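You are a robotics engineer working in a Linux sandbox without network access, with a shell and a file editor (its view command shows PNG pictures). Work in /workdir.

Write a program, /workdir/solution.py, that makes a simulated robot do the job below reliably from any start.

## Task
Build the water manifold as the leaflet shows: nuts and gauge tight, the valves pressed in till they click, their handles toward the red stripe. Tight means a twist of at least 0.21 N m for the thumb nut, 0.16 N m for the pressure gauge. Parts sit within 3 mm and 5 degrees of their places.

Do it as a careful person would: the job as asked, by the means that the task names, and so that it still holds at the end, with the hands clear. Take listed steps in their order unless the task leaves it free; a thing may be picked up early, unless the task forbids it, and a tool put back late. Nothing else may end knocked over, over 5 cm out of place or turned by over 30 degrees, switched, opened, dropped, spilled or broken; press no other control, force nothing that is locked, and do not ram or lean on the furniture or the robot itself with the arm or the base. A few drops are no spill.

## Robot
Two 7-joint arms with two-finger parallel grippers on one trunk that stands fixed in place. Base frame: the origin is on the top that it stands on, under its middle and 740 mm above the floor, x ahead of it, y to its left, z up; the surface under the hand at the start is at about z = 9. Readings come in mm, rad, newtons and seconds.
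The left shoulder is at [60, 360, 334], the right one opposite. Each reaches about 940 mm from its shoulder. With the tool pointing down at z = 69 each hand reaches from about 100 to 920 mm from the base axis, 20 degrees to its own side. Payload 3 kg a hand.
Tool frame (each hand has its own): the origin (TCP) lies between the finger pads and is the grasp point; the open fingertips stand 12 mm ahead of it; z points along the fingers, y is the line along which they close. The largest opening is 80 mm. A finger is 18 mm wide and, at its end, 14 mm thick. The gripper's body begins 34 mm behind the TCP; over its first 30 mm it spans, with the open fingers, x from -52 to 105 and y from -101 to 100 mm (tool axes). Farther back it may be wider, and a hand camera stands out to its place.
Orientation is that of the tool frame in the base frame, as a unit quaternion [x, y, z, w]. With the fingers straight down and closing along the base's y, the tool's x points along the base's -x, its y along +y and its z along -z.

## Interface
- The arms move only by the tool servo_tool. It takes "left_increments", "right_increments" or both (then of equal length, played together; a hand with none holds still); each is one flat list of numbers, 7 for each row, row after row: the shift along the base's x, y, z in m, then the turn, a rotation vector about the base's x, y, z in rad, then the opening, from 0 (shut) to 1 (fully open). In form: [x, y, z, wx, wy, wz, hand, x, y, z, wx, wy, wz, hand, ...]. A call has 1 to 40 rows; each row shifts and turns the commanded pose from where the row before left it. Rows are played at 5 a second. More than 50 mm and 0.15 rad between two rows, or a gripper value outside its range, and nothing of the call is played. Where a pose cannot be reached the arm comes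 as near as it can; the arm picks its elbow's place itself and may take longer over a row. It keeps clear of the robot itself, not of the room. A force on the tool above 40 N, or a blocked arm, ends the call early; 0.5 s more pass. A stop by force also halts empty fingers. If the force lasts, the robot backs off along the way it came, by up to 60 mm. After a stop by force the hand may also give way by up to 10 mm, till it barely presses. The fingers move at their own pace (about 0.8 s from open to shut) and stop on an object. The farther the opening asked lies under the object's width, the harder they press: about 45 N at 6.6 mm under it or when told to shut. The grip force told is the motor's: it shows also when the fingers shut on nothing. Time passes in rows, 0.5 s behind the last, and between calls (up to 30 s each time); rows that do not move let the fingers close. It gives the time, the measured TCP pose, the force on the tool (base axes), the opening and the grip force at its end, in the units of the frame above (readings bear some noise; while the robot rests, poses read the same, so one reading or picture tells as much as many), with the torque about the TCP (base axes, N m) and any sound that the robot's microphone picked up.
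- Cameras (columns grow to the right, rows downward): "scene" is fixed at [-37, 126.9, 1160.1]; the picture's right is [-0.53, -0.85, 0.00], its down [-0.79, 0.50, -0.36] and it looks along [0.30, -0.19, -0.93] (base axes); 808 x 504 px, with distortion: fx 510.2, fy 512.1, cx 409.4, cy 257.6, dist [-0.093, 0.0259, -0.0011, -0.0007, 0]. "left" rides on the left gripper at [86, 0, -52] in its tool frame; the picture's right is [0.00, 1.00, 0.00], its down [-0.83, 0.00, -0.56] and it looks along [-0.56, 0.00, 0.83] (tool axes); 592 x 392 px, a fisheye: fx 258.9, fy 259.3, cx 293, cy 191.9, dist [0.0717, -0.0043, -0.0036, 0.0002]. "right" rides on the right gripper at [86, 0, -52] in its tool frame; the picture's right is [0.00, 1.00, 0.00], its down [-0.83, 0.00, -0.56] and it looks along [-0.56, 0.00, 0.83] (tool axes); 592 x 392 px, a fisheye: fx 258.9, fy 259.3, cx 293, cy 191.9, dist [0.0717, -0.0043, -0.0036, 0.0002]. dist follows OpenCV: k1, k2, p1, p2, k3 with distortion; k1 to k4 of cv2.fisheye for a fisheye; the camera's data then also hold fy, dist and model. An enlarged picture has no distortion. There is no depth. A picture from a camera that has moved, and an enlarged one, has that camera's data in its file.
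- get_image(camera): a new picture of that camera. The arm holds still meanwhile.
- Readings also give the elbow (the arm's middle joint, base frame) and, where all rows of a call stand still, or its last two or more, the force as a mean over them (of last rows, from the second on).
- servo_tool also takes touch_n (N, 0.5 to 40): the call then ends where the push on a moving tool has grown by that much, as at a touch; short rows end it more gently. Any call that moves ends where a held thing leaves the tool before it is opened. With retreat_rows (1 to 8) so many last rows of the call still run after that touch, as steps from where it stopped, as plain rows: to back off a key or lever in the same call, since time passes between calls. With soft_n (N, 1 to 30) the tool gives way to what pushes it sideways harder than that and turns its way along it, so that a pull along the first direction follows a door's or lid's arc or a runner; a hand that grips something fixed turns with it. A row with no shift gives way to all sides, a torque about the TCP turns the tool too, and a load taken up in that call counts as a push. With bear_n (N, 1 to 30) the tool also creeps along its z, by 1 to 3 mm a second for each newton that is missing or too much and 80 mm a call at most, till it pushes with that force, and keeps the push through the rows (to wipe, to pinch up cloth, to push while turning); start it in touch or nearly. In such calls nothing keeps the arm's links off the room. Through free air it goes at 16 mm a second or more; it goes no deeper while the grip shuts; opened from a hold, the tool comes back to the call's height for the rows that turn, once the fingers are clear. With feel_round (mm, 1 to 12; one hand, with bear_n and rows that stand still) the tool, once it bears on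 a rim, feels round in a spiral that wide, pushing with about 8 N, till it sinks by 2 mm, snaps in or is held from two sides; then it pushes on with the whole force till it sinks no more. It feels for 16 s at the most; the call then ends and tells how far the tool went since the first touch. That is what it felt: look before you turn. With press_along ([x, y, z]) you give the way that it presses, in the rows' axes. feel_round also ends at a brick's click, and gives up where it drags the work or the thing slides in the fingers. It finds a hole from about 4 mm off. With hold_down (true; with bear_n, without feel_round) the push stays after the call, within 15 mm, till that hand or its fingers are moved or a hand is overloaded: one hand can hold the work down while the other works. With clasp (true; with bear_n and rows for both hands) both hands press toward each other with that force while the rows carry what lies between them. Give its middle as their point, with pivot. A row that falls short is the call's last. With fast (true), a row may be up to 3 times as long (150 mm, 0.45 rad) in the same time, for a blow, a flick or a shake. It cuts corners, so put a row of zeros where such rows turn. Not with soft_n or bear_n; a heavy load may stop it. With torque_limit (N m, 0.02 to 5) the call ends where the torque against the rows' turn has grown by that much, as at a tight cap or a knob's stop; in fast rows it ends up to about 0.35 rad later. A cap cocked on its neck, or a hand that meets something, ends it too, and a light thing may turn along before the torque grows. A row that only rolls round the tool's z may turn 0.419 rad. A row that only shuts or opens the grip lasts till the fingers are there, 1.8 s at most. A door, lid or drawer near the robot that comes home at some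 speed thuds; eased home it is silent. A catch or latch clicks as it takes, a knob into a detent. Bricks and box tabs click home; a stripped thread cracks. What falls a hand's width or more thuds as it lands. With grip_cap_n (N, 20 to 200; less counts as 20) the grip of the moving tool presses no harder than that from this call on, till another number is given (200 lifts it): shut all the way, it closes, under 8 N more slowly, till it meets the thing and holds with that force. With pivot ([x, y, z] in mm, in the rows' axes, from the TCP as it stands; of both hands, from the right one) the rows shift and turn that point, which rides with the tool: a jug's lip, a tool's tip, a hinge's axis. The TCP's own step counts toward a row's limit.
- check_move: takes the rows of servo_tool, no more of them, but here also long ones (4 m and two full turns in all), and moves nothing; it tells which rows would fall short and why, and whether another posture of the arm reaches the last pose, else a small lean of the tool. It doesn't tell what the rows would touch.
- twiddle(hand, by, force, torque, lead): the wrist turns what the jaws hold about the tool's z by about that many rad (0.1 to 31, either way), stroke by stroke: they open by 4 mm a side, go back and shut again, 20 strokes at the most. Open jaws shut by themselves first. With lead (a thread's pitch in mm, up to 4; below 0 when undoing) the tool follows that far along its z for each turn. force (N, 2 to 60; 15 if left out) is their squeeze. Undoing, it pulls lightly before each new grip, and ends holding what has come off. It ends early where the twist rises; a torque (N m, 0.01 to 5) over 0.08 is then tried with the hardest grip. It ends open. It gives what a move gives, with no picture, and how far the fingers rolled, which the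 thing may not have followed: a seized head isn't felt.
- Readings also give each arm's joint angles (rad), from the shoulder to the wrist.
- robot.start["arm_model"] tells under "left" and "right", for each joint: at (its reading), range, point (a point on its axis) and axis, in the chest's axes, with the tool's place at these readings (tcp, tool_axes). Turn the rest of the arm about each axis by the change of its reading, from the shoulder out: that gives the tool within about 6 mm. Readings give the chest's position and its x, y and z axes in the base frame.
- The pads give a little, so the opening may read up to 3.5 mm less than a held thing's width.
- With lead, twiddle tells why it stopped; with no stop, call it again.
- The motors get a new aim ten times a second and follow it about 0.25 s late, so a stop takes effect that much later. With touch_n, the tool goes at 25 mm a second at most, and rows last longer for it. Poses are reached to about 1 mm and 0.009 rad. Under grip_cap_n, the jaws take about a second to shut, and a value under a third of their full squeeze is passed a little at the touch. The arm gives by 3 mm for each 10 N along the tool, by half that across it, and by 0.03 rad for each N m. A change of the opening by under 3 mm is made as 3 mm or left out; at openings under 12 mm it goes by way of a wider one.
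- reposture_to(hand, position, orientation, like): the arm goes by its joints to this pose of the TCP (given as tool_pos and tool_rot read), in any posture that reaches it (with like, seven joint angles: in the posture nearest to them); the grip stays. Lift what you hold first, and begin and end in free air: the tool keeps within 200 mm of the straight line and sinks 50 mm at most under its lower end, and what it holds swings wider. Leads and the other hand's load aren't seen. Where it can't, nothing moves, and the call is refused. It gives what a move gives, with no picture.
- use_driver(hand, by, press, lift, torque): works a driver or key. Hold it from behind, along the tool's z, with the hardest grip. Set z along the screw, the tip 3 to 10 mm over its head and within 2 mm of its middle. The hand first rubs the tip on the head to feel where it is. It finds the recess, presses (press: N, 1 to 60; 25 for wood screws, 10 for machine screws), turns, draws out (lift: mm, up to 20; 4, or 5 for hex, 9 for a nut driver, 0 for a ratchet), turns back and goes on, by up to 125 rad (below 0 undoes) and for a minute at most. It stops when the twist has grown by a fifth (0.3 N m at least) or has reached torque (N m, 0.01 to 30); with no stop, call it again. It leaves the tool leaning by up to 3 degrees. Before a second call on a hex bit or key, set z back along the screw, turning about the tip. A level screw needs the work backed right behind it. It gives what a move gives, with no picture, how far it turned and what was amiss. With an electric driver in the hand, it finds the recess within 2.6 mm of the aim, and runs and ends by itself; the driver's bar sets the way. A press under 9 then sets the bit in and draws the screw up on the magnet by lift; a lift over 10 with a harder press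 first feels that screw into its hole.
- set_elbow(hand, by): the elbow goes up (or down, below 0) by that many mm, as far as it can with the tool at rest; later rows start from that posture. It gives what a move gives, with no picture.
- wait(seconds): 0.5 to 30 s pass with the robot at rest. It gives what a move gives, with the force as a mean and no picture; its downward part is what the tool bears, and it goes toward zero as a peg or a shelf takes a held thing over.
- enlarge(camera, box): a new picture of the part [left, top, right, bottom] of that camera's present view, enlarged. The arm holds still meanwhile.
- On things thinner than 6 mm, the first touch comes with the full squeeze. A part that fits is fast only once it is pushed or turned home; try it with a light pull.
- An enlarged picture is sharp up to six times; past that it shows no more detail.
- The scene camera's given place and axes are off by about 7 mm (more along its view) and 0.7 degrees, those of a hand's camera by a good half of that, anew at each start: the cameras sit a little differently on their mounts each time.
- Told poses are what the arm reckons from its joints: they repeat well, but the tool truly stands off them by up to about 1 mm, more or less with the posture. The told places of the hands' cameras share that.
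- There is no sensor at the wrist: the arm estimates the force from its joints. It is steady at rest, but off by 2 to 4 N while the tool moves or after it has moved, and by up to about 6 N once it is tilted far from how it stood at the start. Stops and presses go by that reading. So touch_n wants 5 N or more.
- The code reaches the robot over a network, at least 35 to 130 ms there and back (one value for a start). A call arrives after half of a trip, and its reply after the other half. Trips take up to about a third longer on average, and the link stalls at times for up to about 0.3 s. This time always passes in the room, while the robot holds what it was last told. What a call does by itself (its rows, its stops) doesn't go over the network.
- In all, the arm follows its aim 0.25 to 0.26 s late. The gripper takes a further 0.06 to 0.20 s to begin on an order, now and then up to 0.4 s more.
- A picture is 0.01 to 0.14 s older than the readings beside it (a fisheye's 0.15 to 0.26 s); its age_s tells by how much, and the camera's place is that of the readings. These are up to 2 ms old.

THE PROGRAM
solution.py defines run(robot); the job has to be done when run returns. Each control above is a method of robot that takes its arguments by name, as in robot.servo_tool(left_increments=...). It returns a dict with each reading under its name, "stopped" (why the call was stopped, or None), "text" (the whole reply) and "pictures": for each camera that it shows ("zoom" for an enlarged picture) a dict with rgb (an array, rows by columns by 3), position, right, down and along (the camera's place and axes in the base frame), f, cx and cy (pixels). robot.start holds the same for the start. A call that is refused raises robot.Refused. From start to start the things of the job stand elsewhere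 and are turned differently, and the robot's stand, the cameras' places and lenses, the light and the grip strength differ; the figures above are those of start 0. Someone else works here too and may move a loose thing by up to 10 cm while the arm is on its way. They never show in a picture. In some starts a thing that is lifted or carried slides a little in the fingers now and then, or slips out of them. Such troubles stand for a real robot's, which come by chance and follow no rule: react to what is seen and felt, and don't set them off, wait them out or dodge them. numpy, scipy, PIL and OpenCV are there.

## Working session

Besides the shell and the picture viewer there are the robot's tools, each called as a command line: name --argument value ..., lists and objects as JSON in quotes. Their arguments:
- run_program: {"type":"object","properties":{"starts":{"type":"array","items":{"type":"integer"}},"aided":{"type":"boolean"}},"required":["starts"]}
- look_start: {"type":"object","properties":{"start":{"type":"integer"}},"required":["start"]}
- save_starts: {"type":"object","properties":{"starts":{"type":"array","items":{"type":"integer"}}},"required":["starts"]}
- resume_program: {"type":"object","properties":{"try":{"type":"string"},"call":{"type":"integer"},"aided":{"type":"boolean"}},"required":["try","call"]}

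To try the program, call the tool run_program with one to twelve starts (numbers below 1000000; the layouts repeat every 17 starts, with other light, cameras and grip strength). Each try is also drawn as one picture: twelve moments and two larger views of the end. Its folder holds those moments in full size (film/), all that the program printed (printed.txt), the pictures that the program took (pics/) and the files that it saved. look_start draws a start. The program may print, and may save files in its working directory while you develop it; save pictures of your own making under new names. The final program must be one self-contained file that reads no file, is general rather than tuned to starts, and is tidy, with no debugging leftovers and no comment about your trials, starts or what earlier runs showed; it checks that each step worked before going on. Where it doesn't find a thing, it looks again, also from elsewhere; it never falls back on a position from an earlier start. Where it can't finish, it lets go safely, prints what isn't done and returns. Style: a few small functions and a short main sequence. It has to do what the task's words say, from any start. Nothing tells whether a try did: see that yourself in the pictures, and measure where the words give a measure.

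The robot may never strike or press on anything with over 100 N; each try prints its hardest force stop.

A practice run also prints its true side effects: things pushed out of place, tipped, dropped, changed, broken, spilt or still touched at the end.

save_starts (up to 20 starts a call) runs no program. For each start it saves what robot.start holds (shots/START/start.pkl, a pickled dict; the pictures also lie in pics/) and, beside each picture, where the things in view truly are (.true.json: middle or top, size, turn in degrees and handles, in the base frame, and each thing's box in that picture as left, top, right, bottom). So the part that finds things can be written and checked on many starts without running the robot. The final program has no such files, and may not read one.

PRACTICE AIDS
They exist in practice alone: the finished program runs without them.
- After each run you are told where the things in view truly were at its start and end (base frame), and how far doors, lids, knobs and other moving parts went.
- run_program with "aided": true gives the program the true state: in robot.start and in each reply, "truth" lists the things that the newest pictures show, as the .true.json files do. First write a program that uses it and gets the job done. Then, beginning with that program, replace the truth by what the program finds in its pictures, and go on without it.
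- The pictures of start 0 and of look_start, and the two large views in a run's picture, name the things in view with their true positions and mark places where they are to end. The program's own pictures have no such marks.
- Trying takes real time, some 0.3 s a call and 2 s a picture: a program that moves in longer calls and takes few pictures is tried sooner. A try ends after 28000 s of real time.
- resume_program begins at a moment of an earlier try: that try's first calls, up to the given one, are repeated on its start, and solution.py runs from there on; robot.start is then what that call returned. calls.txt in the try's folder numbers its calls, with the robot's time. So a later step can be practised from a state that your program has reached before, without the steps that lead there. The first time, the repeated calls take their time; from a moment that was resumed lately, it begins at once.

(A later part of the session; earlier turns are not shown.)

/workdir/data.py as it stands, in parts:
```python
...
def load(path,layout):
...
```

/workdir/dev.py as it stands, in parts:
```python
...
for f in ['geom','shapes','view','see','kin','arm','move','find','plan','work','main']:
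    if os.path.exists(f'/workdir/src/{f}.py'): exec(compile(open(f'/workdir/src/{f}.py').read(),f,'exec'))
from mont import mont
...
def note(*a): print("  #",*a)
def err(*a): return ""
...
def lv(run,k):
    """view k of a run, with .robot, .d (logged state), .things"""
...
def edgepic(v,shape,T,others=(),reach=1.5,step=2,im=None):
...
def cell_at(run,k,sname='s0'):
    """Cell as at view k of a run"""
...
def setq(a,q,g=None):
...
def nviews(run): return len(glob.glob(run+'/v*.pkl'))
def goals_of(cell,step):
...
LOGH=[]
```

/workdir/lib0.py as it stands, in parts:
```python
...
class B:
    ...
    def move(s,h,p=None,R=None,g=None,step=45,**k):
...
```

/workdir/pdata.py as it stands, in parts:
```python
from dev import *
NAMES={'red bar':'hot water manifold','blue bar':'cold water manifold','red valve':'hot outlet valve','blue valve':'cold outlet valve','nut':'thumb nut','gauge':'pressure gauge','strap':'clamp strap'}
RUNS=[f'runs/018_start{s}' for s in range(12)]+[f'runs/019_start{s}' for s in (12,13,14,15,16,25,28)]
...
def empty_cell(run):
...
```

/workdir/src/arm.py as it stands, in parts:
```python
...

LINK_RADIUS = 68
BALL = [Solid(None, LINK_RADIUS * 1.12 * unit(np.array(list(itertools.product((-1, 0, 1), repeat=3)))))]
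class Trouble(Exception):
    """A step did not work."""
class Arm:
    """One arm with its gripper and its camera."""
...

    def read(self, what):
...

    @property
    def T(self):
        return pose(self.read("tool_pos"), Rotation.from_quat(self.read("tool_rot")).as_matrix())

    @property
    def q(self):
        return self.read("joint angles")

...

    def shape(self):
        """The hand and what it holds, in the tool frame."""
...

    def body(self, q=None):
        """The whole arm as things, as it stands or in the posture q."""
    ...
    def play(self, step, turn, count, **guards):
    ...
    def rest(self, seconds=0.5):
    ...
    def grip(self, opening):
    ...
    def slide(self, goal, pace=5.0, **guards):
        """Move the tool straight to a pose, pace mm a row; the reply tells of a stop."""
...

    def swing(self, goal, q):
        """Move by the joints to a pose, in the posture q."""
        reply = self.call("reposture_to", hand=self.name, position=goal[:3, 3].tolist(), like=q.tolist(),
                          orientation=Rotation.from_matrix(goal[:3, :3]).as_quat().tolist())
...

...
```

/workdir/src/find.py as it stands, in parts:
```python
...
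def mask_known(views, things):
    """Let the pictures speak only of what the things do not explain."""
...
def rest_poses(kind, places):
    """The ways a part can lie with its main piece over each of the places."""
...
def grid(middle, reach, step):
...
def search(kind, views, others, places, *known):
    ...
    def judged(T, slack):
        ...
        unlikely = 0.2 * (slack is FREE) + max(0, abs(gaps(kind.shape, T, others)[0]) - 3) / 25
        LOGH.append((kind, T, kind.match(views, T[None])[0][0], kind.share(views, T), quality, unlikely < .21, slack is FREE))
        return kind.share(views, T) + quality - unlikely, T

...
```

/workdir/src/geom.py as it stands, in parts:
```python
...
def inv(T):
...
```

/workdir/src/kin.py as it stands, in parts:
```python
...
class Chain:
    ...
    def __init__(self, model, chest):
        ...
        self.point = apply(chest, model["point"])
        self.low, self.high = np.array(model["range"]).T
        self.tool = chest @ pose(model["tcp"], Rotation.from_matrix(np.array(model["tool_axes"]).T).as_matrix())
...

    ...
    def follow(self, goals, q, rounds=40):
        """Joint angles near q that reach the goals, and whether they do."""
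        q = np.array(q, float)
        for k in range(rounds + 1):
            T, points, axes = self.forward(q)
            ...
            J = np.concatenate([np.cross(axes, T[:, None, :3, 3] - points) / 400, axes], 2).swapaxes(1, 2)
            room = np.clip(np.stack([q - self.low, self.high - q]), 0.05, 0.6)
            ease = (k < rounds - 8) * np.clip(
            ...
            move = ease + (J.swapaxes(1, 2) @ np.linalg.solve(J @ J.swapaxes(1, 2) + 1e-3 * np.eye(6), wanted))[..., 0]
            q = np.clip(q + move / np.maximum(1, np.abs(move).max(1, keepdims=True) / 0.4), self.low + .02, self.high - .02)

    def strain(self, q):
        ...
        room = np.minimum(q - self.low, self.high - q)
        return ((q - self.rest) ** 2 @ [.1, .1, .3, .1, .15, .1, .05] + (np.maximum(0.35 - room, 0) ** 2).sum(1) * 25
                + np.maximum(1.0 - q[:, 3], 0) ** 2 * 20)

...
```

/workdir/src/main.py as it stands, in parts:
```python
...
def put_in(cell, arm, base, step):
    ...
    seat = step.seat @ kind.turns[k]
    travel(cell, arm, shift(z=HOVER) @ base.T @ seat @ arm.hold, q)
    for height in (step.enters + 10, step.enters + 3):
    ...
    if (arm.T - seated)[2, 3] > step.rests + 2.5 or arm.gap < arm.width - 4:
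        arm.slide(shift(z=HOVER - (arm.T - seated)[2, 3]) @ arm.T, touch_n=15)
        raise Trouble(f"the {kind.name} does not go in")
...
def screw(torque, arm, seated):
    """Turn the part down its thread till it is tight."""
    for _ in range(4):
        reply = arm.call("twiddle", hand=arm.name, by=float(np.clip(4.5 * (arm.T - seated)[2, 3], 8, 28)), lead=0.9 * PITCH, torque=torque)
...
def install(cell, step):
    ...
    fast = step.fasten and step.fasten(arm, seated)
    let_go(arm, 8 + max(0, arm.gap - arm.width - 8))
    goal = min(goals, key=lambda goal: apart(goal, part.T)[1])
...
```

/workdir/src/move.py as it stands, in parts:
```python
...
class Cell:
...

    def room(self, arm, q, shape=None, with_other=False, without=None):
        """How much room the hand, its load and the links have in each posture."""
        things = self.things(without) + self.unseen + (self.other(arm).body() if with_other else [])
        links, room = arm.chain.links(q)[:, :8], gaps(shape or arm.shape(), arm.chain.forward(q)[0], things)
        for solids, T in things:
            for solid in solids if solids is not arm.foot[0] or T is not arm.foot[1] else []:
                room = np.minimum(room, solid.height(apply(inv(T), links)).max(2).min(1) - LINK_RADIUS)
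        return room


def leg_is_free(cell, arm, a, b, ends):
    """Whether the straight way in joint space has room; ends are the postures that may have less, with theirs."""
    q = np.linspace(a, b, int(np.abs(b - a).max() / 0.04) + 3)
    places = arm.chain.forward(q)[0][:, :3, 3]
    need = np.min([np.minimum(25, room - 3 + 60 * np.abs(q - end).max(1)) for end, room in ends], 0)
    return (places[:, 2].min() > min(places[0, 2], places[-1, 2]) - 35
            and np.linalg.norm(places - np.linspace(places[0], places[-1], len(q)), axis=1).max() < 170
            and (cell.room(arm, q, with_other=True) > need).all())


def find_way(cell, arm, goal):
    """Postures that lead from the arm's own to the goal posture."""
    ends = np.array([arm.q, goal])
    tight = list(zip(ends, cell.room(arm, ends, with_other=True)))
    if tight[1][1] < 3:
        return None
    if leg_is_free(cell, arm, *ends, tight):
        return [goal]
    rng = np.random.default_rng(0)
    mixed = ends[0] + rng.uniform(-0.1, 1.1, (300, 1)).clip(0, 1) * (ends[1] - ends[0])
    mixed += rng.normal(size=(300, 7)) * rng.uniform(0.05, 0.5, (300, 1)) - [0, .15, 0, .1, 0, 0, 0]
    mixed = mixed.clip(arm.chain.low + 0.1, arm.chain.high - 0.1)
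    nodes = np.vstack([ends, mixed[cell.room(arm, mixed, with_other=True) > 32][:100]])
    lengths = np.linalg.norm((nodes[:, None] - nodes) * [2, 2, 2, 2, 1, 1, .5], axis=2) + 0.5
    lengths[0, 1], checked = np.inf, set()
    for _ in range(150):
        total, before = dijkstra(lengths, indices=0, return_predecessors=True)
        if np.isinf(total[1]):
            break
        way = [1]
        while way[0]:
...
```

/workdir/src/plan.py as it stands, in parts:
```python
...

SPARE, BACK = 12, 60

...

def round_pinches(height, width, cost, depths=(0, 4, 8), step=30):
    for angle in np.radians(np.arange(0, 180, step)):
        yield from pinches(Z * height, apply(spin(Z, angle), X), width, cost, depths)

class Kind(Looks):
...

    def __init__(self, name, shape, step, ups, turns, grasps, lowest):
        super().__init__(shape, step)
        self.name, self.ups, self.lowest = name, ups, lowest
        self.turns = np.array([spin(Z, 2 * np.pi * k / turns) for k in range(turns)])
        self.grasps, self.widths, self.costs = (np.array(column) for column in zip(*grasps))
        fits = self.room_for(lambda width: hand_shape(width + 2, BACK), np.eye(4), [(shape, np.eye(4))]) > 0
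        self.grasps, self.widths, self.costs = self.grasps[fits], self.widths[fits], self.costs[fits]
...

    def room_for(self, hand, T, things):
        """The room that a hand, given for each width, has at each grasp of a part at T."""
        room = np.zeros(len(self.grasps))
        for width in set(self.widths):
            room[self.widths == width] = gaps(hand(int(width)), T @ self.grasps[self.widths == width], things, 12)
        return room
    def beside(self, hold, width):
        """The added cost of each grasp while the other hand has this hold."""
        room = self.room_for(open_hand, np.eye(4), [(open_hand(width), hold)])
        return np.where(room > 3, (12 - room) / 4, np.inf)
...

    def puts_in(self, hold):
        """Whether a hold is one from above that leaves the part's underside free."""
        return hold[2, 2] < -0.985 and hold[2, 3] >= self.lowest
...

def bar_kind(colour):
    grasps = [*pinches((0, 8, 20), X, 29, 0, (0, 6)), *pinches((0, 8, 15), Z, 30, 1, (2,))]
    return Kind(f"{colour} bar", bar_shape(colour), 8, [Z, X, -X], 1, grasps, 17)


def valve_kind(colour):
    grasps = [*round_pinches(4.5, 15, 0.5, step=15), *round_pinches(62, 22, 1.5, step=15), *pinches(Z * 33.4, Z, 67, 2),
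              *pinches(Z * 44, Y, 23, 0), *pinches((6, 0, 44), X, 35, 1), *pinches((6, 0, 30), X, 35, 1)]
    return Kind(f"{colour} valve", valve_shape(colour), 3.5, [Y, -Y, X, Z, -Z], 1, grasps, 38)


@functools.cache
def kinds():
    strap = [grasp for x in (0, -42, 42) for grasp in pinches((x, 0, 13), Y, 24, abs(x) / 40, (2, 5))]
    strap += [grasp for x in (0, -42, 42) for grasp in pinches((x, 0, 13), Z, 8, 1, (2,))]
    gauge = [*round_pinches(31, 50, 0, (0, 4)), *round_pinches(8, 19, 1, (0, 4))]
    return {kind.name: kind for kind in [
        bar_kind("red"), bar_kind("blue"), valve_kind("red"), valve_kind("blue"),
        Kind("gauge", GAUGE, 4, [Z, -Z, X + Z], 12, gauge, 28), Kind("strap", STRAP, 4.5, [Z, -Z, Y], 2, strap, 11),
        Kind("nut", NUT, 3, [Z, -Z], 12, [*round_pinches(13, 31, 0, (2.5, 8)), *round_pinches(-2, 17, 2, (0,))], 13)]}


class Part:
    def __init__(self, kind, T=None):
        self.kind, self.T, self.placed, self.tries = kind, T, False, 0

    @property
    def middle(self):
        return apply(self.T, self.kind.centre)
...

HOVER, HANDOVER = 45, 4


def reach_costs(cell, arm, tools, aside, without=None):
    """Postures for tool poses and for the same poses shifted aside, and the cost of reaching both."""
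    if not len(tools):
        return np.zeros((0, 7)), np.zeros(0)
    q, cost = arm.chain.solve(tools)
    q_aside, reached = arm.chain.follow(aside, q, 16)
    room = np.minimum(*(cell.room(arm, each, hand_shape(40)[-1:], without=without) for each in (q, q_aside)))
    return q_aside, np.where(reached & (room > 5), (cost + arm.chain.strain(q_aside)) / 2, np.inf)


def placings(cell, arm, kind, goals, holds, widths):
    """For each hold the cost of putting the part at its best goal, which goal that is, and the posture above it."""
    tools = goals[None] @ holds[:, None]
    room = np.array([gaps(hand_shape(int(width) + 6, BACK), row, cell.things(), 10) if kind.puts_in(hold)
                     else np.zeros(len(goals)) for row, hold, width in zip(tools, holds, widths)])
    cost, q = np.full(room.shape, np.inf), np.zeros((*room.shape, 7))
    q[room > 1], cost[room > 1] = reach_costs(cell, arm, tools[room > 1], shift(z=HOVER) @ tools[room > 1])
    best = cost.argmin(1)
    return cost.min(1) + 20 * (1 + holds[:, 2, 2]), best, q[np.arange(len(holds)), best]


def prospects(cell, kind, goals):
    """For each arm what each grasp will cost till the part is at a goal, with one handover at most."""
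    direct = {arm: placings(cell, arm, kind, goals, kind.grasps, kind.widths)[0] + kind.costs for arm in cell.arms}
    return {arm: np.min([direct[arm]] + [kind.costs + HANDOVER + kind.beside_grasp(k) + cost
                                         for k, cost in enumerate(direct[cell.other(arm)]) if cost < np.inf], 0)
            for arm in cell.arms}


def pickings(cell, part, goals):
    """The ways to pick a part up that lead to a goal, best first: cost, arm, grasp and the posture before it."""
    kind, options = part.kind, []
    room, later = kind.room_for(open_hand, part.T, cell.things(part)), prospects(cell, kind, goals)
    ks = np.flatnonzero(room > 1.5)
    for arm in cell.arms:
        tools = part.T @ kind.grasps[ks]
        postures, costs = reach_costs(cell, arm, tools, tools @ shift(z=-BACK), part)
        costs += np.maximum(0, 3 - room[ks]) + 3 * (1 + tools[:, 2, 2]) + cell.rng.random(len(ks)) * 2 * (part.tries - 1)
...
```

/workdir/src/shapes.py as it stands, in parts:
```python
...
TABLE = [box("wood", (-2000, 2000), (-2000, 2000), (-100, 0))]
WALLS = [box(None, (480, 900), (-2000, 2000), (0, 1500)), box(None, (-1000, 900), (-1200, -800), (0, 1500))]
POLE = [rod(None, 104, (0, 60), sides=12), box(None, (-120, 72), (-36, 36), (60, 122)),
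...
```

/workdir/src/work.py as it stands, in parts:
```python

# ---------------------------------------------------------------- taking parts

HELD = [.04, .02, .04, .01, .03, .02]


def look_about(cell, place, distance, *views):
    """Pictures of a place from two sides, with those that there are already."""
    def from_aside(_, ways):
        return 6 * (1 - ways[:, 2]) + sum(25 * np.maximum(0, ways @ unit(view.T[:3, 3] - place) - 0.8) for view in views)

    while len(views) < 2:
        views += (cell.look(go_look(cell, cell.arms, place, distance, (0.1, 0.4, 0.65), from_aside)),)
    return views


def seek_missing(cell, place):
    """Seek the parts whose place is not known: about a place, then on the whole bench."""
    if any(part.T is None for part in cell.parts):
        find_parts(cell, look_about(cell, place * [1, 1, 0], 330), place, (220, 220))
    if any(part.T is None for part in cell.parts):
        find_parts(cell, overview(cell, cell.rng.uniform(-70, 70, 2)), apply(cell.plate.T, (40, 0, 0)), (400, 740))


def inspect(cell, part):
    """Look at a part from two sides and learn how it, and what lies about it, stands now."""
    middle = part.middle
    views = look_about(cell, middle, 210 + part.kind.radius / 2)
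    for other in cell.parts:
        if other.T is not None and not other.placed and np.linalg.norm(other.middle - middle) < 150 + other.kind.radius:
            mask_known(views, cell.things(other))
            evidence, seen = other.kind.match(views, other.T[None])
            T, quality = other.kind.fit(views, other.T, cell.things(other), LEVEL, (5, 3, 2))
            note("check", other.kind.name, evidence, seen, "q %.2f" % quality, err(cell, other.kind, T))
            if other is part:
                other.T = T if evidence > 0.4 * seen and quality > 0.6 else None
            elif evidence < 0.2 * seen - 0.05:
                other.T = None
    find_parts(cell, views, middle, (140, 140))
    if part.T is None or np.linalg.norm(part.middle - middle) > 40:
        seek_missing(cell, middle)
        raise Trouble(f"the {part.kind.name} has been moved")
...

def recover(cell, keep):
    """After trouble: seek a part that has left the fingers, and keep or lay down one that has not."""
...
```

```bash
cd /workdir && git init -q 2>/dev/null; printf 'runs/\nshots/\nstart0/\n*.pkl\n*.png\n__pycache__\n' > .gitignore; git add -A >/dev/null 2>&1; git -c user.name=a -c user.email=a@b commit -qm "search reworked" ; cat > hdata.py <<'E'
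from pdata import *
def held_views(run):
    out=[]
    for k in range(nviews(run)):
        d=pickle.load(open(f'{run}/v{k:03d}.pkl','rb'))
        if d['load']: out.append((k,d['load']))
    return out
def hv(run,k):
    v=lv(run,k); d=v.d; kind=kinds()[d['load']]; T=v.tool@inv(d['hold'])
    c=apply(T,kind.centre)
    others=v.fixed+[(kinds()[n].shape,U) for n,U,p in d['parts'] if U is not None and (p or n!=d['load'])]
    return v,kind,T,others
E
cat > /tmp/d.py <<'E'
import sys; sys.path.insert(0,'/workdir')
from hdata import *
import collections
ims=[]
run='runs/018_start0'; H=held_views(run); print(H)
by=collections.defaultdict(list)
for k,n in H: by[n].append(k)
for n,i in [('blue bar',2),('strap',2),('nut',2),('gauge',2),('blue valve',-1),('blue valve',0)]:
    v,kind,T,others=hv(run,by[n][i]); 
    ims.append(edgepic(v,kind.shape,T,others,1.2,1.5)[60:392,80:512])
cv2.imwrite('/tmp/d.png',np.vstack([np.hstack(ims[:3]),np.hstack(ims[3:])]))
E
python3 /tmp/d.py
```

```text
[(20, 'blue bar'), (21, 'blue bar'), (22, 'blue bar'), (28, 'red bar'), (29, 'red bar'), (30, 'red bar'), (36, 'strap'), (37, 'strap'), (38, 'strap'), (44, 'strap'), (45, 'strap'), (46, 'strap'), (52, 'nut'), (53, 'nut'), (54, 'nut'), (60, 'nut'), (61, 'nut'), (62, 'nut'), (68, 'gauge'), (69, 'gauge'), (70, 'gauge'), (76, 'blue valve'), (77, 'blue valve'), (79, 'blue valve'), (80, 'blue valve'), (81, 'blue valve'), (87, 'blue valve'), (88, 'blue valve'), (90, 'blue valve'), (91, 'blue valve'), (92, 'blue valve'), (98, 'blue valve')]bash: git: command not found
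```

View /tmp/d.png

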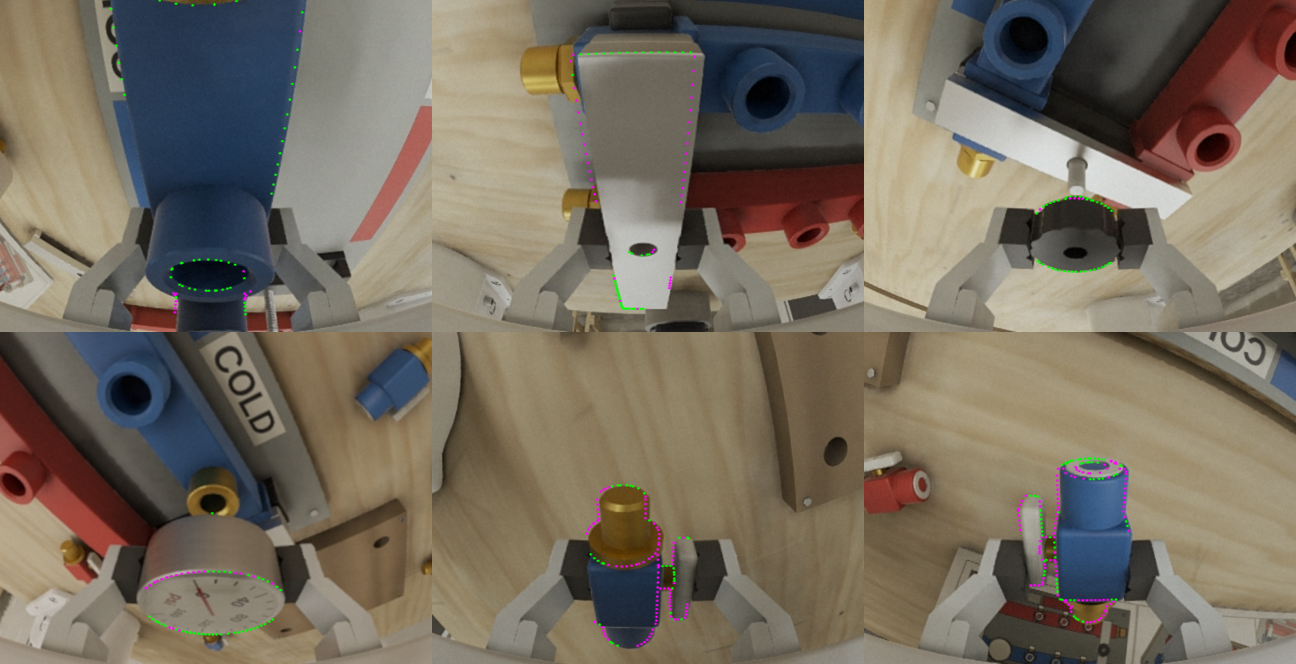

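```bash
cd /workdir && rm -rf .gitignore; mkdir -p bak && cp -r src bak/src_a && python3 - <<'E'
s=open('src/shapes.py').read()
s=s.replace('''WALLS = [box(None, (480, 900), (-2000, 2000), (0, 1500)), box(None, (-1000, 900), (-1200, -800), (0, 1500))]''',
'''WALLS = [box(None, (480, 900), (-2000, 2000), (0, 1500)), box(None, (-1000, 900), (-1200, -800), (0, 1500)),
         box(None, (140, 900), (-2000, 2000), (730, 1500))]''')
open('src/shapes.py','w').write(s)
s=open('src/kin.py').read()
s=s.replace("self.low, self.high = np.array(model[\"range\"]).T","self.low, self.high = (np.array(model[\"range\"]) + (0.08, -0.08)).T")
s=s.replace("self.low + .02, self.high - .02)","self.low, self.high)")
s=s.replace("room = np.clip(np.stack([q - self.low, self.high - q]), 0.05, 0.6)","room = np.clip(np.stack([q - self.low, self.high - q]) + 0.08, 0, 0.6)")
s=s.replace("np.maximum(0.35 - room, 0)","np.maximum(0.27 - room, 0)")
s=s.replace("        q = np.array(q, float)\n","        q = np.clip(q, self.low, self.high)\n")
open('src/kin.py','w').write(s)
s=open('src/arm.py').read()
s=s.replace("LINK_RADIUS = 68","LINK_RADIUS, ARMS_APART = 68, 200")
open('src/arm.py','w').write(s)

s=open('src/move.py').read()
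a=s.index('    def room(')
s=s[:a]+'''    def room(self, arm, q, shape=None, with_other=False, without=None):
        """How much room the hand, its load and the links have in each posture."""
        other, shape, things = self.other(arm), shape or arm.shape(), self.things(without) + self.unseen
        tools, links = arm.chain.forward(q)[0], arm.chain.links(q)
        theirs = other.chain.links(other.q[None])[0, [*range(7), 8, 9]] if with_other else other.chain.point[1:2]
        things += other.body()[:1] * with_other
        room = [gaps(shape, tools, things + [(BALL, pose(arm.chain.point[1]))], 100),
                gaps(shape, tools, [other.foot] + [(BALL, pose(p)) for p in theirs], 100) - 12,
                np.linalg.norm(links[:, :7, None] - theirs, axis=3).min((1, 2)) - ARMS_APART]
        room += [solid.height(apply(inv(T), links[:, :8])).max(2).min(1) - LINK_RADIUS
                 for solids, T in things if T is not arm.foot[1] for solid in solids]
        return np.min(room, 0)


def leg_is_free(cell, arm, a, b, ends):
    """Whether the straight way in joint space has room; ends are the postures that may have less, with theirs."""
    q = np.linspace(a, b, int(np.abs(b - a).max() / 0.04) + 3)
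    places = arm.chain.forward(q)[0][:, :3, 3]
    need = np.min([np.minimum(arm.berth, room - 3 + 50 * np.abs(q - end)[:, :4].max(1)) for end, room in ends], 0)
    return (places[:, 2].min() > min(places[0, 2], places[-1, 2]) - 35
            and np.linalg.norm(places - np.linspace(places[0], places[-1], len(q)), axis=1).max() < 170
            and (cell.room(arm, q, with_other=True) > need).all())


def find_way(cell, arm, goal):
    """Postures that lead from the arm's own to the goal posture, or None."""
    ends = np.array([arm.q, goal])
    tight = list(zip(ends, cell.room(arm, ends, with_other=True)))
    if tight[1][1] < 2:
        return None
    if leg_is_free(cell, arm, *ends, tight):
        return [goal]
    near, rng = np.repeat(ends, 15, 0), cell.rng
    near = arm.chain.follow(np.array([pose(p) for p in rng.uniform((-40, -60, 30), (120, 60, 200), (30, 3))])
                            @ arm.chain.forward(near)[0], near)[0]
    mixed = near[rng.integers(15, size=200)] + rng.random((200, 1)) * (near[rng.integers(15, 30, 200)] - near[:15].mean(0))
    mixed = np.vstack([near, mixed + rng.normal(size=(200, 7)) * rng.uniform(0, 0.4, (200, 1))]).clip(arm.chain.low, arm.chain.high)
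    nodes = np.vstack([ends, mixed[cell.room(arm, mixed, with_other=True) > arm.berth][:100]])
    lengths = np.linalg.norm((nodes[:, None] - nodes) * [2, 2, 2, 2, 1, 1, .5], axis=2) ** 1.3 + 1
    lengths[0, 1], checked = np.inf, set()
    for _ in range(150):
        total, before = dijkstra(lengths, indices=0, return_predecessors=True)
        if np.isinf(total[1]):
            break
        way = [1]
        while way[0]:
            way.insert(0, before[way[0]])
        for leg in itertools.pairwise(way):
            if leg not in checked and not leg_is_free(cell, arm, *nodes[list(leg)], tight):
                lengths[leg] = np.inf
                break
            checked.add(leg)
        else:
            return list(nodes[way[1:]])
    return None


def swing_to(cell, arm, q):
    way = find_way(cell, arm, q)
    if way is None:
        raise Trouble(f"the {arm.name} arm has no free way")
    for posture in way:
        arm.swing(posture)


def first_that_works(action, options):
    """Carry out the action with the first of the options with which it works; that option."""
    for option in options:
        with contextlib.suppress(Trouble):
            action(*option)
            return option
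    raise Trouble("no way was found")


def park(cell, arm, clear_of):
    """Fold an arm up, away from the given points."""
    q = np.array([[a, lean, 0, bend, 0, np.pi - lean - bend, roll] for a in np.radians(np.arange(-90, 91, 10))
                  for lean, bend in ((-0.5, 2.4), (-0.9, 2.4), (-0.8, 2.0)) for roll in (-1.5, 0)])
    q = q[cell.room(arm, q, with_other=True) > 20]
    own = np.hstack([arm.chain.links(q), arm.chain.forward(q)[0][:, None, :3, 3]])
    spare = np.linalg.norm(own[:, :, None] - clear_of, axis=3).min(2) - ARMS_APART + 15
    cost = np.abs(q - arm.q).sum(1) + (200 / spare.clip(1, 200)).sum(1)
    first_that_works(swing_to, [(cell, arm, posture) for posture in q[np.argsort(cost)[:5]]])


def travel(cell, arm, q):
    """Bring an arm to a posture through free air; the other arm makes way."""
    other, swept = cell.other(arm), np.linspace(arm.q, q, 6)[1:]
    wanted = np.vstack([*arm.chain.links(swept), arm.chain.forward(swept)[0][:, :3, 3]])
    taken = np.vstack([other.chain.links(other.q[None])[0], other.T[:3, 3]])
    if np.linalg.norm(wanted[:, None] - taken, axis=2).min() < 270:
        with contextlib.suppress(Trouble):
            park(cell, other, wanted)
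    swing_to(cell, arm, q)


def viewpoints(cell, arm, target, distance, leans):
    """Tool poses and postures that look at a point, the direction of each look, and its cost."""
    sight = apply(arm.camera, [0, -0.12 * distance, distance])
    tools = np.array([pose(target) @ spin(Z, yaw) @ spin(Y, 0.48 - lean) @ DOWN @ pose(-sight)
                      for lean in leans for yaw in np.radians(np.arange(0, 360, 30) + cell.rng.uniform(0, 30))])
    q, strain = arm.chain.solve(tools)
    ways = unit((tools @ arm.camera)[:, :3, 3] - target)
    hidden = first_hit(cell.things(), target + 50 * ways, ways)[0] < distance
    cost = strain + 0.3 * np.abs(q - arm.q).max(1) + 10 * hidden + np.where(cell.room(arm, q) < 25, np.inf, 0)
    return tools, q, ways, cost


def go_look(cell, arms, target, distance, leans, extra=lambda tools, ways: 0):
    """Bring the best placed of the arms to where its camera looks at a point; that arm."""
    options = []
    for arm, farther in itertools.product(arms, (0, 130)):
        tools, q, ways, cost = viewpoints(cell, arm, np.array(target, float), distance + farther, leans)
        options += zip(cost + extra(tools, ways) + farther / 20, itertools.repeat(arm), q)
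    options.sort(key=lambda option: option[0])
    _, arm, _ = first_that_works(travel, [(cell, arm, q) for cost, arm, q in options[:8] if cost < 40])
    arm.rest()
    return arm
'''
open('src/move.py','w').write(s)
s=open('src/arm.py').read()
s=s.replace('''    def swing(self, goal, q):
        """Move by the joints to a pose, in the posture q."""
''','''    def swing(self, q):
        """Move by the joints to the posture q."""
        goal = self.chain.forward(q[None])[0][0]
''')
s=s.replace('''    def shape(self):''','''    @property
    def berth(self):
        """The room to keep on free moves: more with a long part, which may tip in the fingers."""
        return 25 + (self.load.kind.radius / 5 if self.load else 0)

    def shape(self):''')
open('src/arm.py','w').write(s)
E
cat > /tmp/f.py <<'E'
import sys; sys.path.insert(0,'/workdir')
from dev import *
# how well does the chain model match the told tool pose?
for s in (0,2,5):
    run=f'runs/018_start{s}'; cell=cell_at(run,20); E=[]
    for k in range(0,nviews(run),2):
        d=pickle.load(open(f'{run}/v{k:03d}.pkl','rb')); i=d['h']=='right'; T=cell.arms[i].chain.forward(d['q'][i][None])[0][0]; E.append(apart(T,d['tool']))
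    print(s,np.percentile(E,[50,100],axis=0).T)
E
python3 /tmp/f.py
```

```text
0 [[0.62 1.25]
 [0.   0.  ]]
2 [[0.52 1.26]
 [0.   0.01]]
5 [[0.66 1.44]
 [0.   0.  ]]
```

```bash
cd /workdir && python3 - <<'E'
s=open('src/plan.py').read()
s=s.replace("SPARE, BACK = 12, 60","SPARE, TIGHT, BACK = 12, 6, 60")
s=s.replace('''def round_pinches(height, width, cost, depths=(0, 4, 8), step=30):
    for angle in np.radians(np.arange(0, 180, step)):
        yield from pinches(Z * height, apply(spin(Z, angle), X), width, cost, depths)''','''def round_pinches(point, width, cost, depths=(0, 4, 8), step=30):
    for angle in np.radians(np.arange(0, 180, step)):
        yield from pinches(point, apply(spin(Z, angle), X), width, cost, depths)''')
s=s.replace('''    def __init__(self, name, shape, step, ups, turns, grasps, lowest):
        super().__init__(shape, step)
        self.name, self.ups, self.lowest = name, ups, lowest''','''    def __init__(self, name, shape, step, ups, turns, grasps, lean):
        super().__init__(shape, step)
        self.name, self.ups, self.lean = name, ups, lean
        self.hover = shift(z=40 + self.radius / 4)''')
s=s.replace("lambda width: hand_shape(width + 2, BACK), np.eye(4)","2, np.eye(4)")
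s=s.replace('''    def room_for(self, hand, T, things):
        """The room that a hand, given for each width, has at each grasp of a part at T."""''','''    def room_for(self, spare, T, things):
        """The room that a hand, opened by so much more than needed, has at each grasp of a part at T."""''')
s=s.replace("gaps(hand(int(width)), T @","gaps(hand_shape(min(80, int(width) + spare), BACK), T @")
s=s.replace("self.room_for(open_hand, np.eye(4), [(open_hand(width), hold)])","self.room_for(SPARE, np.eye(4), [(hand_shape(width + SPARE, BACK), hold)])")
a=s.index('\n    def puts_in'); b=s.index('class Part')
s=s[:a]+'''

def bar_kind(colour):
    grasps = [grasp for y in (8, -20, 36, -50, 66) for grasp in pinches((0, y, 20), X, 29, abs(y - 8) / 12, (0, 6, 11))]
    grasps += [*pinches((0, 8, 15), Z, 30, 1, (2,)), *pinches((0, -52, 15), Z, 30, 5, (2,))]
    grasps += [grasp for y in PORTS[1:] for grasp in round_pinches((0, y, 42.5), 28, 4, (0,))]
    return Kind(f"{colour} bar", bar_shape(colour), 8, [Z, X, -X], 1, grasps, 0.8)


def valve_kind(colour):
    grasps = [*round_pinches(Z * 4.5, 15, 0.5, step=15), *round_pinches(Z * 62, 22, 1.5, step=15), *pinches(Z * 33.4, Z, 67, 2),
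              *pinches(Z * 44, Y, 23, 0), *pinches((6, 0, 44), X, 35, 1), *pinches((6, 0, 30), X, 35, 1)]
    return Kind(f"{colour} valve", valve_shape(colour), 3.5, [Y, -Y, X, Z, -Z], 1, grasps, 0.28)


@functools.cache
def kinds():
    strap = [grasp for x in (0, -25, 25, -50, 50) for grasp in pinches((x, 0, 13), Y, 24, abs(x) / 40, (2, 5, 8))]
    strap += [grasp for x in (0, -42, 42) for grasp in pinches((x, 0, 13), Z, 8, 1, (2,))]
    gauge = [*round_pinches(Z * 31, 50, 0, (0, 4, 12)), *round_pinches(Z * 8, 19, 1, (0, 4)), *pinches(Z * 21, Z, 42, 3, (0,))]
    nut = [*round_pinches(Z * 13, 31, 0, (2.5, 8)), *round_pinches(Z * -2, 17, 2, (0,))]
    return {kind.name: kind for kind in [
        bar_kind("red"), bar_kind("blue"), valve_kind("red"), valve_kind("blue"),
        Kind("gauge", GAUGE, 4, [Z, -Z, X + Z], 12, gauge, 0.1), Kind("strap", STRAP, 4.5, [Z, -Z, Y], 2, strap, 0.8),
        Kind("nut", NUT, 3, [Z, -Z, X], 12, nut, 0.1)]}


'''+s[b:]
a=s.index('HOVER, HANDOVER')
s=s[:a]+'''HANDOVER = 4


def reach_costs(cell, arm, tools, aside, without=None):
    """Postures for tool poses shifted aside, and the cost of reaching both those and the poses themselves."""
    if not len(tools):
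        return np.zeros((0, 7)), np.zeros(0)
    q, cost = arm.chain.solve(tools)
    q_aside, reached = arm.chain.follow(aside, q, 16)
    wrist = hand_shape(40)[-1:]
    room = np.minimum(cell.room(arm, q, wrist, without=without), cell.room(arm, q_aside, wrist, without=without))
    room = np.minimum(room, gaps(hand_shape(40), aside, [cell.other(arm).foot]) - 10)
    return q_aside, np.where(reached & (room > 5), (cost + arm.chain.strain(q_aside)) / 2 + 10 / room.clip(5), np.inf)


def placings(cell, arm, kind, goals, holds, widths):
    """For each hold the cost of putting the part at its best goal, which goal that is, and the posture above it."""
    tools = goals[None] @ holds[:, None]
    room = np.array([gaps(hand_shape(int(width) + TIGHT, BACK), row, cell.things(), 10) if -hold[2, 2] > math.cos(kind.lean)
                     else np.zeros(len(goals)) for row, hold, width in zip(tools, holds, widths)])
    cost, q = np.full(room.shape, np.inf), np.zeros((*room.shape, 7))
    q[room > 0.8], cost[room > 0.8] = reach_costs(cell, arm, tools[room > 0.8], kind.hover @ tools[room > 0.8])
    best = cost.argmin(1)
    return cost.min(1) + 20 * (1 + holds[:, 2, 2]), best, q[np.arange(len(holds)), best]


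def prospects(cell, kind, goals):
    """For each arm what each grasp will cost till the part is at a goal, with one handover at most."""
    direct = {arm: placings(cell, arm, kind, goals, kind.grasps, kind.widths)[0] + kind.costs for arm in cell.arms}
    upright = np.flatnonzero(kind.grasps[:, 2, 2] < -0.99)
    return {arm: np.min([direct[arm]] + [kind.costs + HANDOVER + kind.beside_grasp(int(k)) + direct[cell.other(arm)][k]
                                         for k in upright if direct[cell.other(arm)][k] < np.inf], 0)
            for arm in cell.arms}


def pickings(cell, part, goals):
    """The ways to pick a part up that lead to a goal, best first: arm, grasp, opening and the posture before it."""
    kind, options, later = part.kind, [], prospects(cell, part.kind, goals)
    wide, narrow = (kind.room_for(spare, part.T, cell.things(part)) for spare in (SPARE, TIGHT))
    ks = np.flatnonzero(narrow > 1)
    for arm in cell.arms:
        tools = part.T @ kind.grasps[ks]
        postures, costs = reach_costs(cell, arm, tools, tools @ shift(z=-BACK), part)
        costs += (3 - wide[ks]).clip(0, 5) + 3 * (1 + tools[:, 2, 2]) + cell.rng.random(len(ks)) * 2 * (part.tries - 1)
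        for i in np.argsort(costs + np.minimum(later[arm][ks], 12))[:min(30, np.isfinite(costs).sum())]:
            k = int(ks[i])
            twice = kind.costs[k] + HANDOVER + np.min(kind.beside_grasp(k) + later[cell.other(arm)])
            opening = kind.widths[k] + (SPARE if wide[k] > min(2, narrow[k] - 0.5) else TIGHT)
            options.append((costs[i] + min(later[arm][k], twice), arm, k, opening, postures[i]))
    return [option[1:] for option in sorted(options, key=lambda option: option[0]) if option[0] < 60]


def meeting(cell, giver, grasp):
    """Where the giver should hold its part for the other hand to take a grasp: the cost and both postures."""
    taker = cell.other(giver)
    poses = np.tile(np.eye(4), (3000, 1, 1))
    poses[:, :3, :3] = Rotation.random(3000, random_state=0).as_matrix()
    poses[:, :3, 3] = cell.rng.uniform((280, -170, 130), (470, 170, 270), (3000, 3)) - poses[:, :3, :3] @ giver.load.kind.centre
    ease = sum(((poses @ hold)[:, :3, 2] * unit(poses[:, :3, 3] - arm.chain.point[0] - 200 * Z)).sum(1)
               for arm, hold in ((giver, giver.hold), (taker, grasp)))
    poses = poses[np.argsort(-ease)[:120]]
    q_giver, cost = giver.chain.solve(poses @ giver.hold)
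    q_taker, more = reach_costs(cell, taker, poses @ grasp, poses @ grasp @ shift(z=-BACK))
    room = np.minimum(cell.room(giver, q_giver), gaps(hand_shape(80, BACK), poses @ grasp, cell.things()))
    links = np.linalg.norm(giver.chain.links(q_giver)[:, :7, None] - taker.chain.links(q_taker)[:, None, :7], axis=3).min((1, 2))
    cost = np.where((room > giver.berth) & (links > ARMS_APART + 50), cost + more + poses[:, 2, 3] / 100, np.inf)
    k = cost.argmin()
    return cost[k], q_giver[k], q_taker[k]
'''
open('src/plan.py','w').write(s)

s=open('src/work.py').read()
s='''

# ---------------------------------------------------------------- taking parts

HELD, SLIPPED = [.04, .04, .04, .01, .03, .02], [1, .04, 1, .01, 1, .02]


def look_about(cell, place, distance, *views):
    """Pictures of a place from two sides, with those that there are already."""
    def from_aside(_, ways):
        return 6 * (1 - ways[:, 2]) + sum(25 * np.maximum(0, ways @ unit(view.T[:3, 3] - place) - 0.8) for view in views)

    while len(views) < 2:
        views += (cell.look(go_look(cell, cell.arms, place, distance, (0.1, 0.4, 0.65, 0.9), from_aside)),)
    return views


def seek_missing(cell, place):
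    """Seek the parts whose place is not known: about a place, then on the whole bench."""
    if any(part.T is None for part in cell.parts):
        with contextlib.suppress(Trouble):
            find_parts(cell, look_about(cell, place * [1, 1, 0], 330), place, (220, 220))
    if any(part.T is None for part in cell.parts):
        find_parts(cell, overview(cell, cell.rng.uniform(-70, 70, 2)), apply(cell.plate.T, (40, 0, 0)), (400, 740))


def inspect(cell, part):
    """Look at a part from two sides and learn how it, and what lies about it, stands now."""
    middle = part.middle
    views = look_about(cell, middle, 210 + part.kind.radius / 2)
    for other in cell.parts:
        if other.T is not None and not other.placed and np.linalg.norm(other.middle - middle) < 150 + other.kind.radius:
            mask_known(views, cell.things(other))
            if other is part or other.kind.match(views, other.T[None])[1] > 0.8:
                other.T = search(other.kind, views, cell.things(other), apply(other.T, [other.kind.heart]), other.T)
    find_parts(cell, views, middle, (140, 140))
    if part.T is None or np.linalg.norm(part.middle - middle) > 40:
        seek_missing(cell, middle)
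        raise Trouble(f"the {part.kind.name} has been moved")


def close_up(cell, arm, kind, T):
    arm.rest()
    return cell.look(arm, apply(T, kind.corners))


def grasp(arm, part, k):
    """From before a grasp: go in, close the fingers and see that they hold the part."""
    before, opening, goal, width = arm.T, arm.opening, part.T @ part.kind.grasps[k], part.kind.widths[k]
    if not arm.slide(goal @ shift(z=-BACK / 3), touch_n=8)["stopped"]:
        arm.slide(goal, touch_n=8)
    if apart(arm.T, goal)[0] < 3.5:
        arm.grip(0)
        if -4.5 < arm.gap - width < 4:
            arm.load, arm.width = part, arm.gap
            arm.hold = part.kind.grasps[k] @ pose((inv(goal) @ arm.T)[:3, 3] * [1, 0, 1])
            return
        arm.grip(opening)
    arm.slide(before, touch_n=15)
    raise Trouble(f"the {part.kind.name} was not where the fingers went")


def measure_hold(cell, arm, *views):
    """See how the part lies between the fingers, where it may have slid or tipped; the picture of that."""
    arm.rest()
    if arm.gap < arm.width - 4:
        raise Trouble(f"the {arm.load.kind.name} has slipped out")
    kind, views, things = arm.load.kind, [cell.look(arm), *views], cell.things()
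    T, quality = kind.fit(views, arm.T @ inv(arm.hold), things, slack_along(arm.T, HELD), (5, 3, 2, 1.2))
    note("hold", kind.name, (inv(arm.T) @ T - inv(arm.hold))[:3, 3], np.degrees(rotvec(inv(arm.T) @ T @ arm.hold)), "q %.2f" % quality, err(cell, kind, T))
    if quality < 0.5:
        slid = [arm.T @ pose((0, 0, z), Y * tip) @ inv(arm.hold) for z in (0, 7) for tip in np.radians(np.arange(-30, 31, 10))]
        best = max((kind.fit(views, each, things, slack_along(arm.T, SLIPPED), (8, 4, 2, 1.2)) for each in slid), key=lambda fit: fit[1])
        note("slid?", (inv(arm.T) @ best[0] - inv(arm.hold))[:3, 3], np.degrees(rotvec(inv(arm.T) @ best[0] @ arm.hold)), "q %.2f" % best[1], err(cell, kind, best[0]))
        T = best[0] if best[1] > quality + 0.25 else T
    arm.hold = inv(T) @ arm.T
    return views[0]


def pick_up(cell, kind, goals):
    """Take up a loose part of a kind in a way that leads to one of the goals."""
    def approach(arm, k, opening, q):
        note("pick", kind.name, arm.name, opening, kind.grasps[k][:3, 3], kind.grasps[k][:3, 2], (part.T @ kind.grasps[k])[:3, 2])
        arm.grip(opening)
        travel(cell, arm, q)

    loose = [part for part in cell.parts if part.kind is kind and not part.placed and part.T is not None]
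    if not loose:
        seek_missing(cell, goals[0, :3, 3])
        raise Trouble(f"no {kind.name} was to be seen")
    part = min(loose, key=lambda part: (np.linalg.norm(part.middle - goals[0, :3, 3]) > 70, part.tries))
    part.tries += 1
    inspect(cell, part)
    arm, k, _, _ = first_that_works(approach, pickings(cell, part, goals)[:10])
    T, quality = kind.fit([close_up(cell, arm, kind, part.T)], part.T, cell.things(part), LEVEL)
    note("last look", (T - part.T)[:3, 3], np.degrees(rotvec(T @ inv(part.T))), "q %.2f" % quality, err(cell, kind, T))
    if quality < 0.35:
        raise Trouble(f"the {kind.name} has been moved")
    part.T = T
    grasp(arm, part, k)
    if arm.slide(shift(z=15) @ arm.T, touch_n=15)["stopped"] and arm.gap > arm.width - 4:
        let_go(arm, TIGHT)
        raise Trouble(f"the {kind.name} is stuck")
    arm.slide(shift(z=kind.radius / 4) @ arm.T @ shift(z=-BACK * 0.7), 8, touch_n=20)
    measure_hold(cell, arm)


def hand_over(cell, giver, goals):
    """Pass the part to the other hand, which takes it by a grasp that leads to a goal."""
    def meet(k, q_giver, q_taker):
        note("meet", kind.widths[k], kind.grasps[k][:3, 3], kind.grasps[k][:3, 2], giver.chain.forward(q_giver[None])[0][0][:3, 2:].T)
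        taker.grip(kind.widths[k] + SPARE)
        travel(cell, giver, q_giver)
        swing_to(cell, taker, q_taker)

    part, kind, taker = giver.load, giver.load.kind, cell.other(giver)
    costs = prospects(cell, kind, goals)[taker] + kind.beside(giver.hold, round(giver.gap) + 1)
    options = [(k, *meeting(cell, giver, kind.grasps[k])) for k in np.argsort(costs)[:4] if costs[k] < np.inf]
    options.sort(key=lambda option: costs[option[0]] + option[1])
    k, _, _ = first_that_works(meet, [(k, *postures) for k, cost, *postures in options if cost < 60])
    view = close_up(cell, taker, kind, giver.T @ inv(giver.hold))
    measure_hold(cell, giver, view)
    T = giver.T @ inv(giver.hold)
    part.T, quality = kind.fit([view], T, [], FREE * 0.03)
    note("taker sees", (inv(T) @ part.T)[:3, 3], np.degrees(rotvec(inv(T) @ part.T)), "q %.2f" % quality, err(cell, kind, part.T))
    if kind.beside(giver.hold, round(giver.gap) - 4)[k] == np.inf:
        raise Trouble(f"the {kind.name} has slid in the fingers")
    grasp(taker, part, k)
    let_go(giver, SPARE)
    measure_hold(cell, taker)


def fetch(cell, kind, goals):
    """Get a part of a kind into a hand that can put it at one of the goals; that arm."""
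    if not any(arm.load for arm in cell.arms):
        pick_up(cell, kind, goals)
    for _ in range(4):
        arm = max(cell.arms, key=lambda arm: bool(arm.load))
        if placings(cell, arm, kind, goals, arm.hold[None], [arm.gap])[0][0] < 30:
            return arm
        hand_over(cell, arm, goals)
    raise Trouble(f"the {kind.name} cannot be brought to its place")


def let_go(arm, spare):
    """Open the fingers and draw back."""
    arm.load.T, arm.load = arm.T @ inv(arm.hold), None
    arm.grip(max(arm.width + spare, arm.gap))
    arm.slide(arm.T @ shift(z=-BACK), 10)


def set_down(cell, arm):
    """Lay what the hand holds on a free spot of the bench."""
    kind, spots = arm.load.kind, grid(cell.plate.T[:3, 3], (180, 540), 60).reshape(-1, 3)
    poses = shift(z=2) @ rest_poses(kind, spots)[::3]
    poses = poses[gaps(kind.shape, poses, cell.things()[1:]) > 45]
    poses = poses[gaps(hand_shape(round(arm.gap) + SPARE, BACK), poses @ arm.hold, cell.things(), 12) > 1]
    tools = poses[cell.rng.permutation(len(poses))[:150]] @ arm.hold
    q, cost = reach_costs(cell, arm, tools, kind.hover @ tools)
    best = np.argsort(cost + np.linalg.norm(tools[:, :2, 3] - (400, 0), axis=1) / 100)[:5]
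    first_that_works(travel, [(cell, arm, q[k]) for k in best if cost[k] < np.inf])
    arm.slide(shift(z=-15) @ inv(kind.hover) @ arm.T, 3, touch_n=6)
    let_go(arm, SPARE)


'''+s[s.index('def recover'):]
open('src/work.py','w').write(s)

s=open('src/main.py').read()
s=s.replace("travel(cell, arm, shift(z=HOVER) @ base.T @ seat @ arm.hold, q)","travel(cell, arm, q)")
s=s.replace("arm.slide(shift(z=HOVER - (arm.T - seated)[2, 3]) @ arm.T, touch_n=15)","arm.slide(kind.hover @ arm.T, touch_n=15)")
s=s.replace("let_go(arm, 8 + max(0, arm.gap - arm.width - 8))","let_go(arm, TIGHT + 1)")
s=s.replace('''    """Turn the part down its thread till it is tight."""
''','''    """Start the part on its thread under a light push, see that it has caught, and turn it down till it is tight."""
    seat, roll = seated @ inv(arm.hold), np.clip(arm.chain.high[6] - arm.q[6] - 0.1, 0.5, 2.4)
    arm.play((0, 0, 0), -Z * roll / 20, 20, bear_n=6, pivot=((arm.T @ inv(arm.hold) - arm.T)[:3, 3] * [1, 1, 0]).tolist())
    started = arm.T
    note("started", (arm.T - seated)[:3, 3])
    reply = arm.slide(shift(z=6) @ started, 0.6, touch_n=9)
    note("pull", reply["stopped"], (arm.T - started)[:3, 3])
    arm.slide(started, 1, touch_n=6)
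''')
s=s.replace('''        with contextlib.suppress(Trouble):
            park(''','''        with contextlib.suppress(Trouble):
            recover(cell, keep=False)
            park(''')
open('src/main.py','w').write(s)
s=open('src/find.py').read()
s=s.replace("        LOGH.append((kind, T, kind.match(views, T[None])[0][0], kind.share(views, T), quality, unlikely < .21, slack is FREE))\n","")
open('src/find.py','w').write(s)
E
cat > ksim.py <<'E'
"""offline kinematic run of the planner with perfect perception"""
from pdata import *
import dev,time,collections
RES={r:p for r,H,p in pickle.load(open('/workdir/p1.pkl','rb'))}
LOG=[]
dev.note=lambda *a:LOG.append(' '.join(str(x) for x in a))
def fake_call(self,control,**k):
    cell=self.cell; cell.n[control]+=1
    if control=='reposture_to':
        q=np.array(k['like']); o=cell.other(self)
        d=np.linalg.norm(self.chain.links(np.linspace(self.q,q,15))[1:,6,None]-o.chain.links(o.q[None])[0],axis=2).min()
        if d<196: cell.n['refused']+=1; raise Trouble('refused')
        setq(self,q)
    if control=='servo_tool':
        rows=np.reshape(k[self.name+'_increments'],(-1,7)); T=self.T; q=self.q[None]
        for r in rows:
            T=T.copy(); T[:3,3]+=r[:3]*1000; T[:3,:3]=cv2.Rodrigues(r[3:6])[0]@T[:3,:3]
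        lo,hi=self.chain.low,self.chain.high; self.chain.low,self.chain.high=lo-.07,hi+.07
        q,ok=self.chain.follow(T[None],q,8); self.chain.low,self.chain.high=lo,hi
        if not ok[0]: cell.n['short']+=1; LOG.append('SHORT')
        g=rows[-1,6]*80
        if g==0: g=self.width if self.load else getattr(self,'expect',0)
        setq(self,q[0],g)
    return dict(stopped='twist' if control=='twiddle' else None,text='snap')
Arm.call=fake_call
class V:
    def __init__(s,arm): s.T=arm.T@arm.camera
Cell.look=lambda self,arm,points=None:V(arm)
Looks.fit=lambda self,views,T,*a,**k:(T,1.0)
Looks.match=lambda self,views,T:(np.ones(1),np.ones(1))
dev.mask_known=lambda *a:None
dev.find_parts=lambda *a:None
dev.search=lambda kind,views,others,places,*known:known[0]
_grasp=dev.grasp
def g2(arm,part,k): arm.expect=part.kind.widths[k]; _grasp(arm,part,k)
dev.grasp=g2
def fast(arm,seated): arm.slide(seated); return True
for st in STEPS:
    if st.fasten: st.fasten=fast
def sits2(cell,arm,part,goal):
    look_about(cell,apply(goal,part.kind.centre),180+part.kind.radius/2,cell.look(arm)); part.T=goal; return True
dev.sits=sits2
def setup(run,seed):
    cell,_=empty_cell(run); cell.n=collections.Counter(); rng=np.random.default_rng(seed); cell.rng=np.random.default_rng(seed)
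    for a in cell.arms: a.cell=cell
    for p,(n,T) in zip(cell.parts,RES[run]): p.T=T
    for p in cell.parts if seed else []:
        for _ in range(20):
            if p.kind.name=='nut' or abs(p.T[2,2])<.98 and abs(p.T[2,2])>.1: break
            c=p.middle*[1,1,0]; T=pose(c+[*rng.uniform(-70,70,2),0])@spin(Z,rng.uniform(-.5,.5))@pose(-c)@p.T
            if gaps(p.kind.shape,T,cell.things(p)[1:])[0]>12 and apply(T,p.kind.centre)[0]>100 and abs(apply(T,p.kind.centre)[1]-cell.plate.T[1,3])<720: p.T=T; break
    return cell
def one(job):
    run,seed=job; t0=time.time(); LOG.clear(); cell=setup(run,seed); out=[]
    for i,st in enumerate(STEPS):
        n=len(LOG); errs=[]
        for attempt in range(4):
            try: install(cell,st); break
            except Trouble as e:
                errs.append(str(e)); LOG.append('TROUBLE '+str(e))
                with contextlib.suppress(Trouble): recover(cell,keep=attempt%2==0)
        else:
            out.append(f'FAIL {i} {st.name} {errs}')
            pickle.dump(dict(run=run,parts=[(p.kind.name,p.T,p.placed) for p in cell.parts],q=[a.q for a in cell.arms],step=i),open(f'/tmp/fail_{run.split("start")[1]}_{seed}_{i}.pkl','wb'))
            for a in cell.arms: a.load=None
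            p=[p for p in cell.parts if p.kind.name==st.name and not p.placed][0]; p.T=goals_of(cell,st)[0]; p.placed=True
            continue
        h=sum(l.startswith('taker') for l in LOG[n:])
        if errs or h>('valve' in st.name): out.append(f'{i}:{st.name} h{h} {errs or ""}')
    print(run[14:],seed,'%.0fs'%(time.time()-t0),'swings',cell.n['reposture_to'],'ref',cell.n['refused'],'short',cell.n['short'],out,flush=True)
    open(f'/tmp/ksim_{run.split("start")[1]}_{seed}.txt','w').write('\n'.join(LOG))
if __name__=='__main__':
    import multiprocessing as mp
    seed=int(sys.argv[1]); runs=[r for r in RUNS[:17] if len(sys.argv)<3 or r.split('start')[1] in sys.argv[2:]]
    with mp.Pool(2) as P: P.map(one,[(r,seed) for r in runs],1)
E
cp /tmp/p1.pkl . ; export OMP_NUM_THREADS=1 OPENBLAS_NUM_THREADS=1; time python3 ksim.py 0 0 1
```

```text
0 0 118s swings 174 ref 0 short 0 ['5:nut h2 ', "FAIL 12 red valve ['no way was found', 'no way was found', 'no way was found', 'no way was found']"]
1 0 145s swings 168 ref 0 short 1 ["1:red bar h0 ['the left arm has no free way', 'the left arm has no free way']", "FAIL 4 nut ['no way was found', 'no way was found', 'no way was found', 'no way was found']"]
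real	2m25.991s
user	4m19.301s
sys	0m0.488s
```

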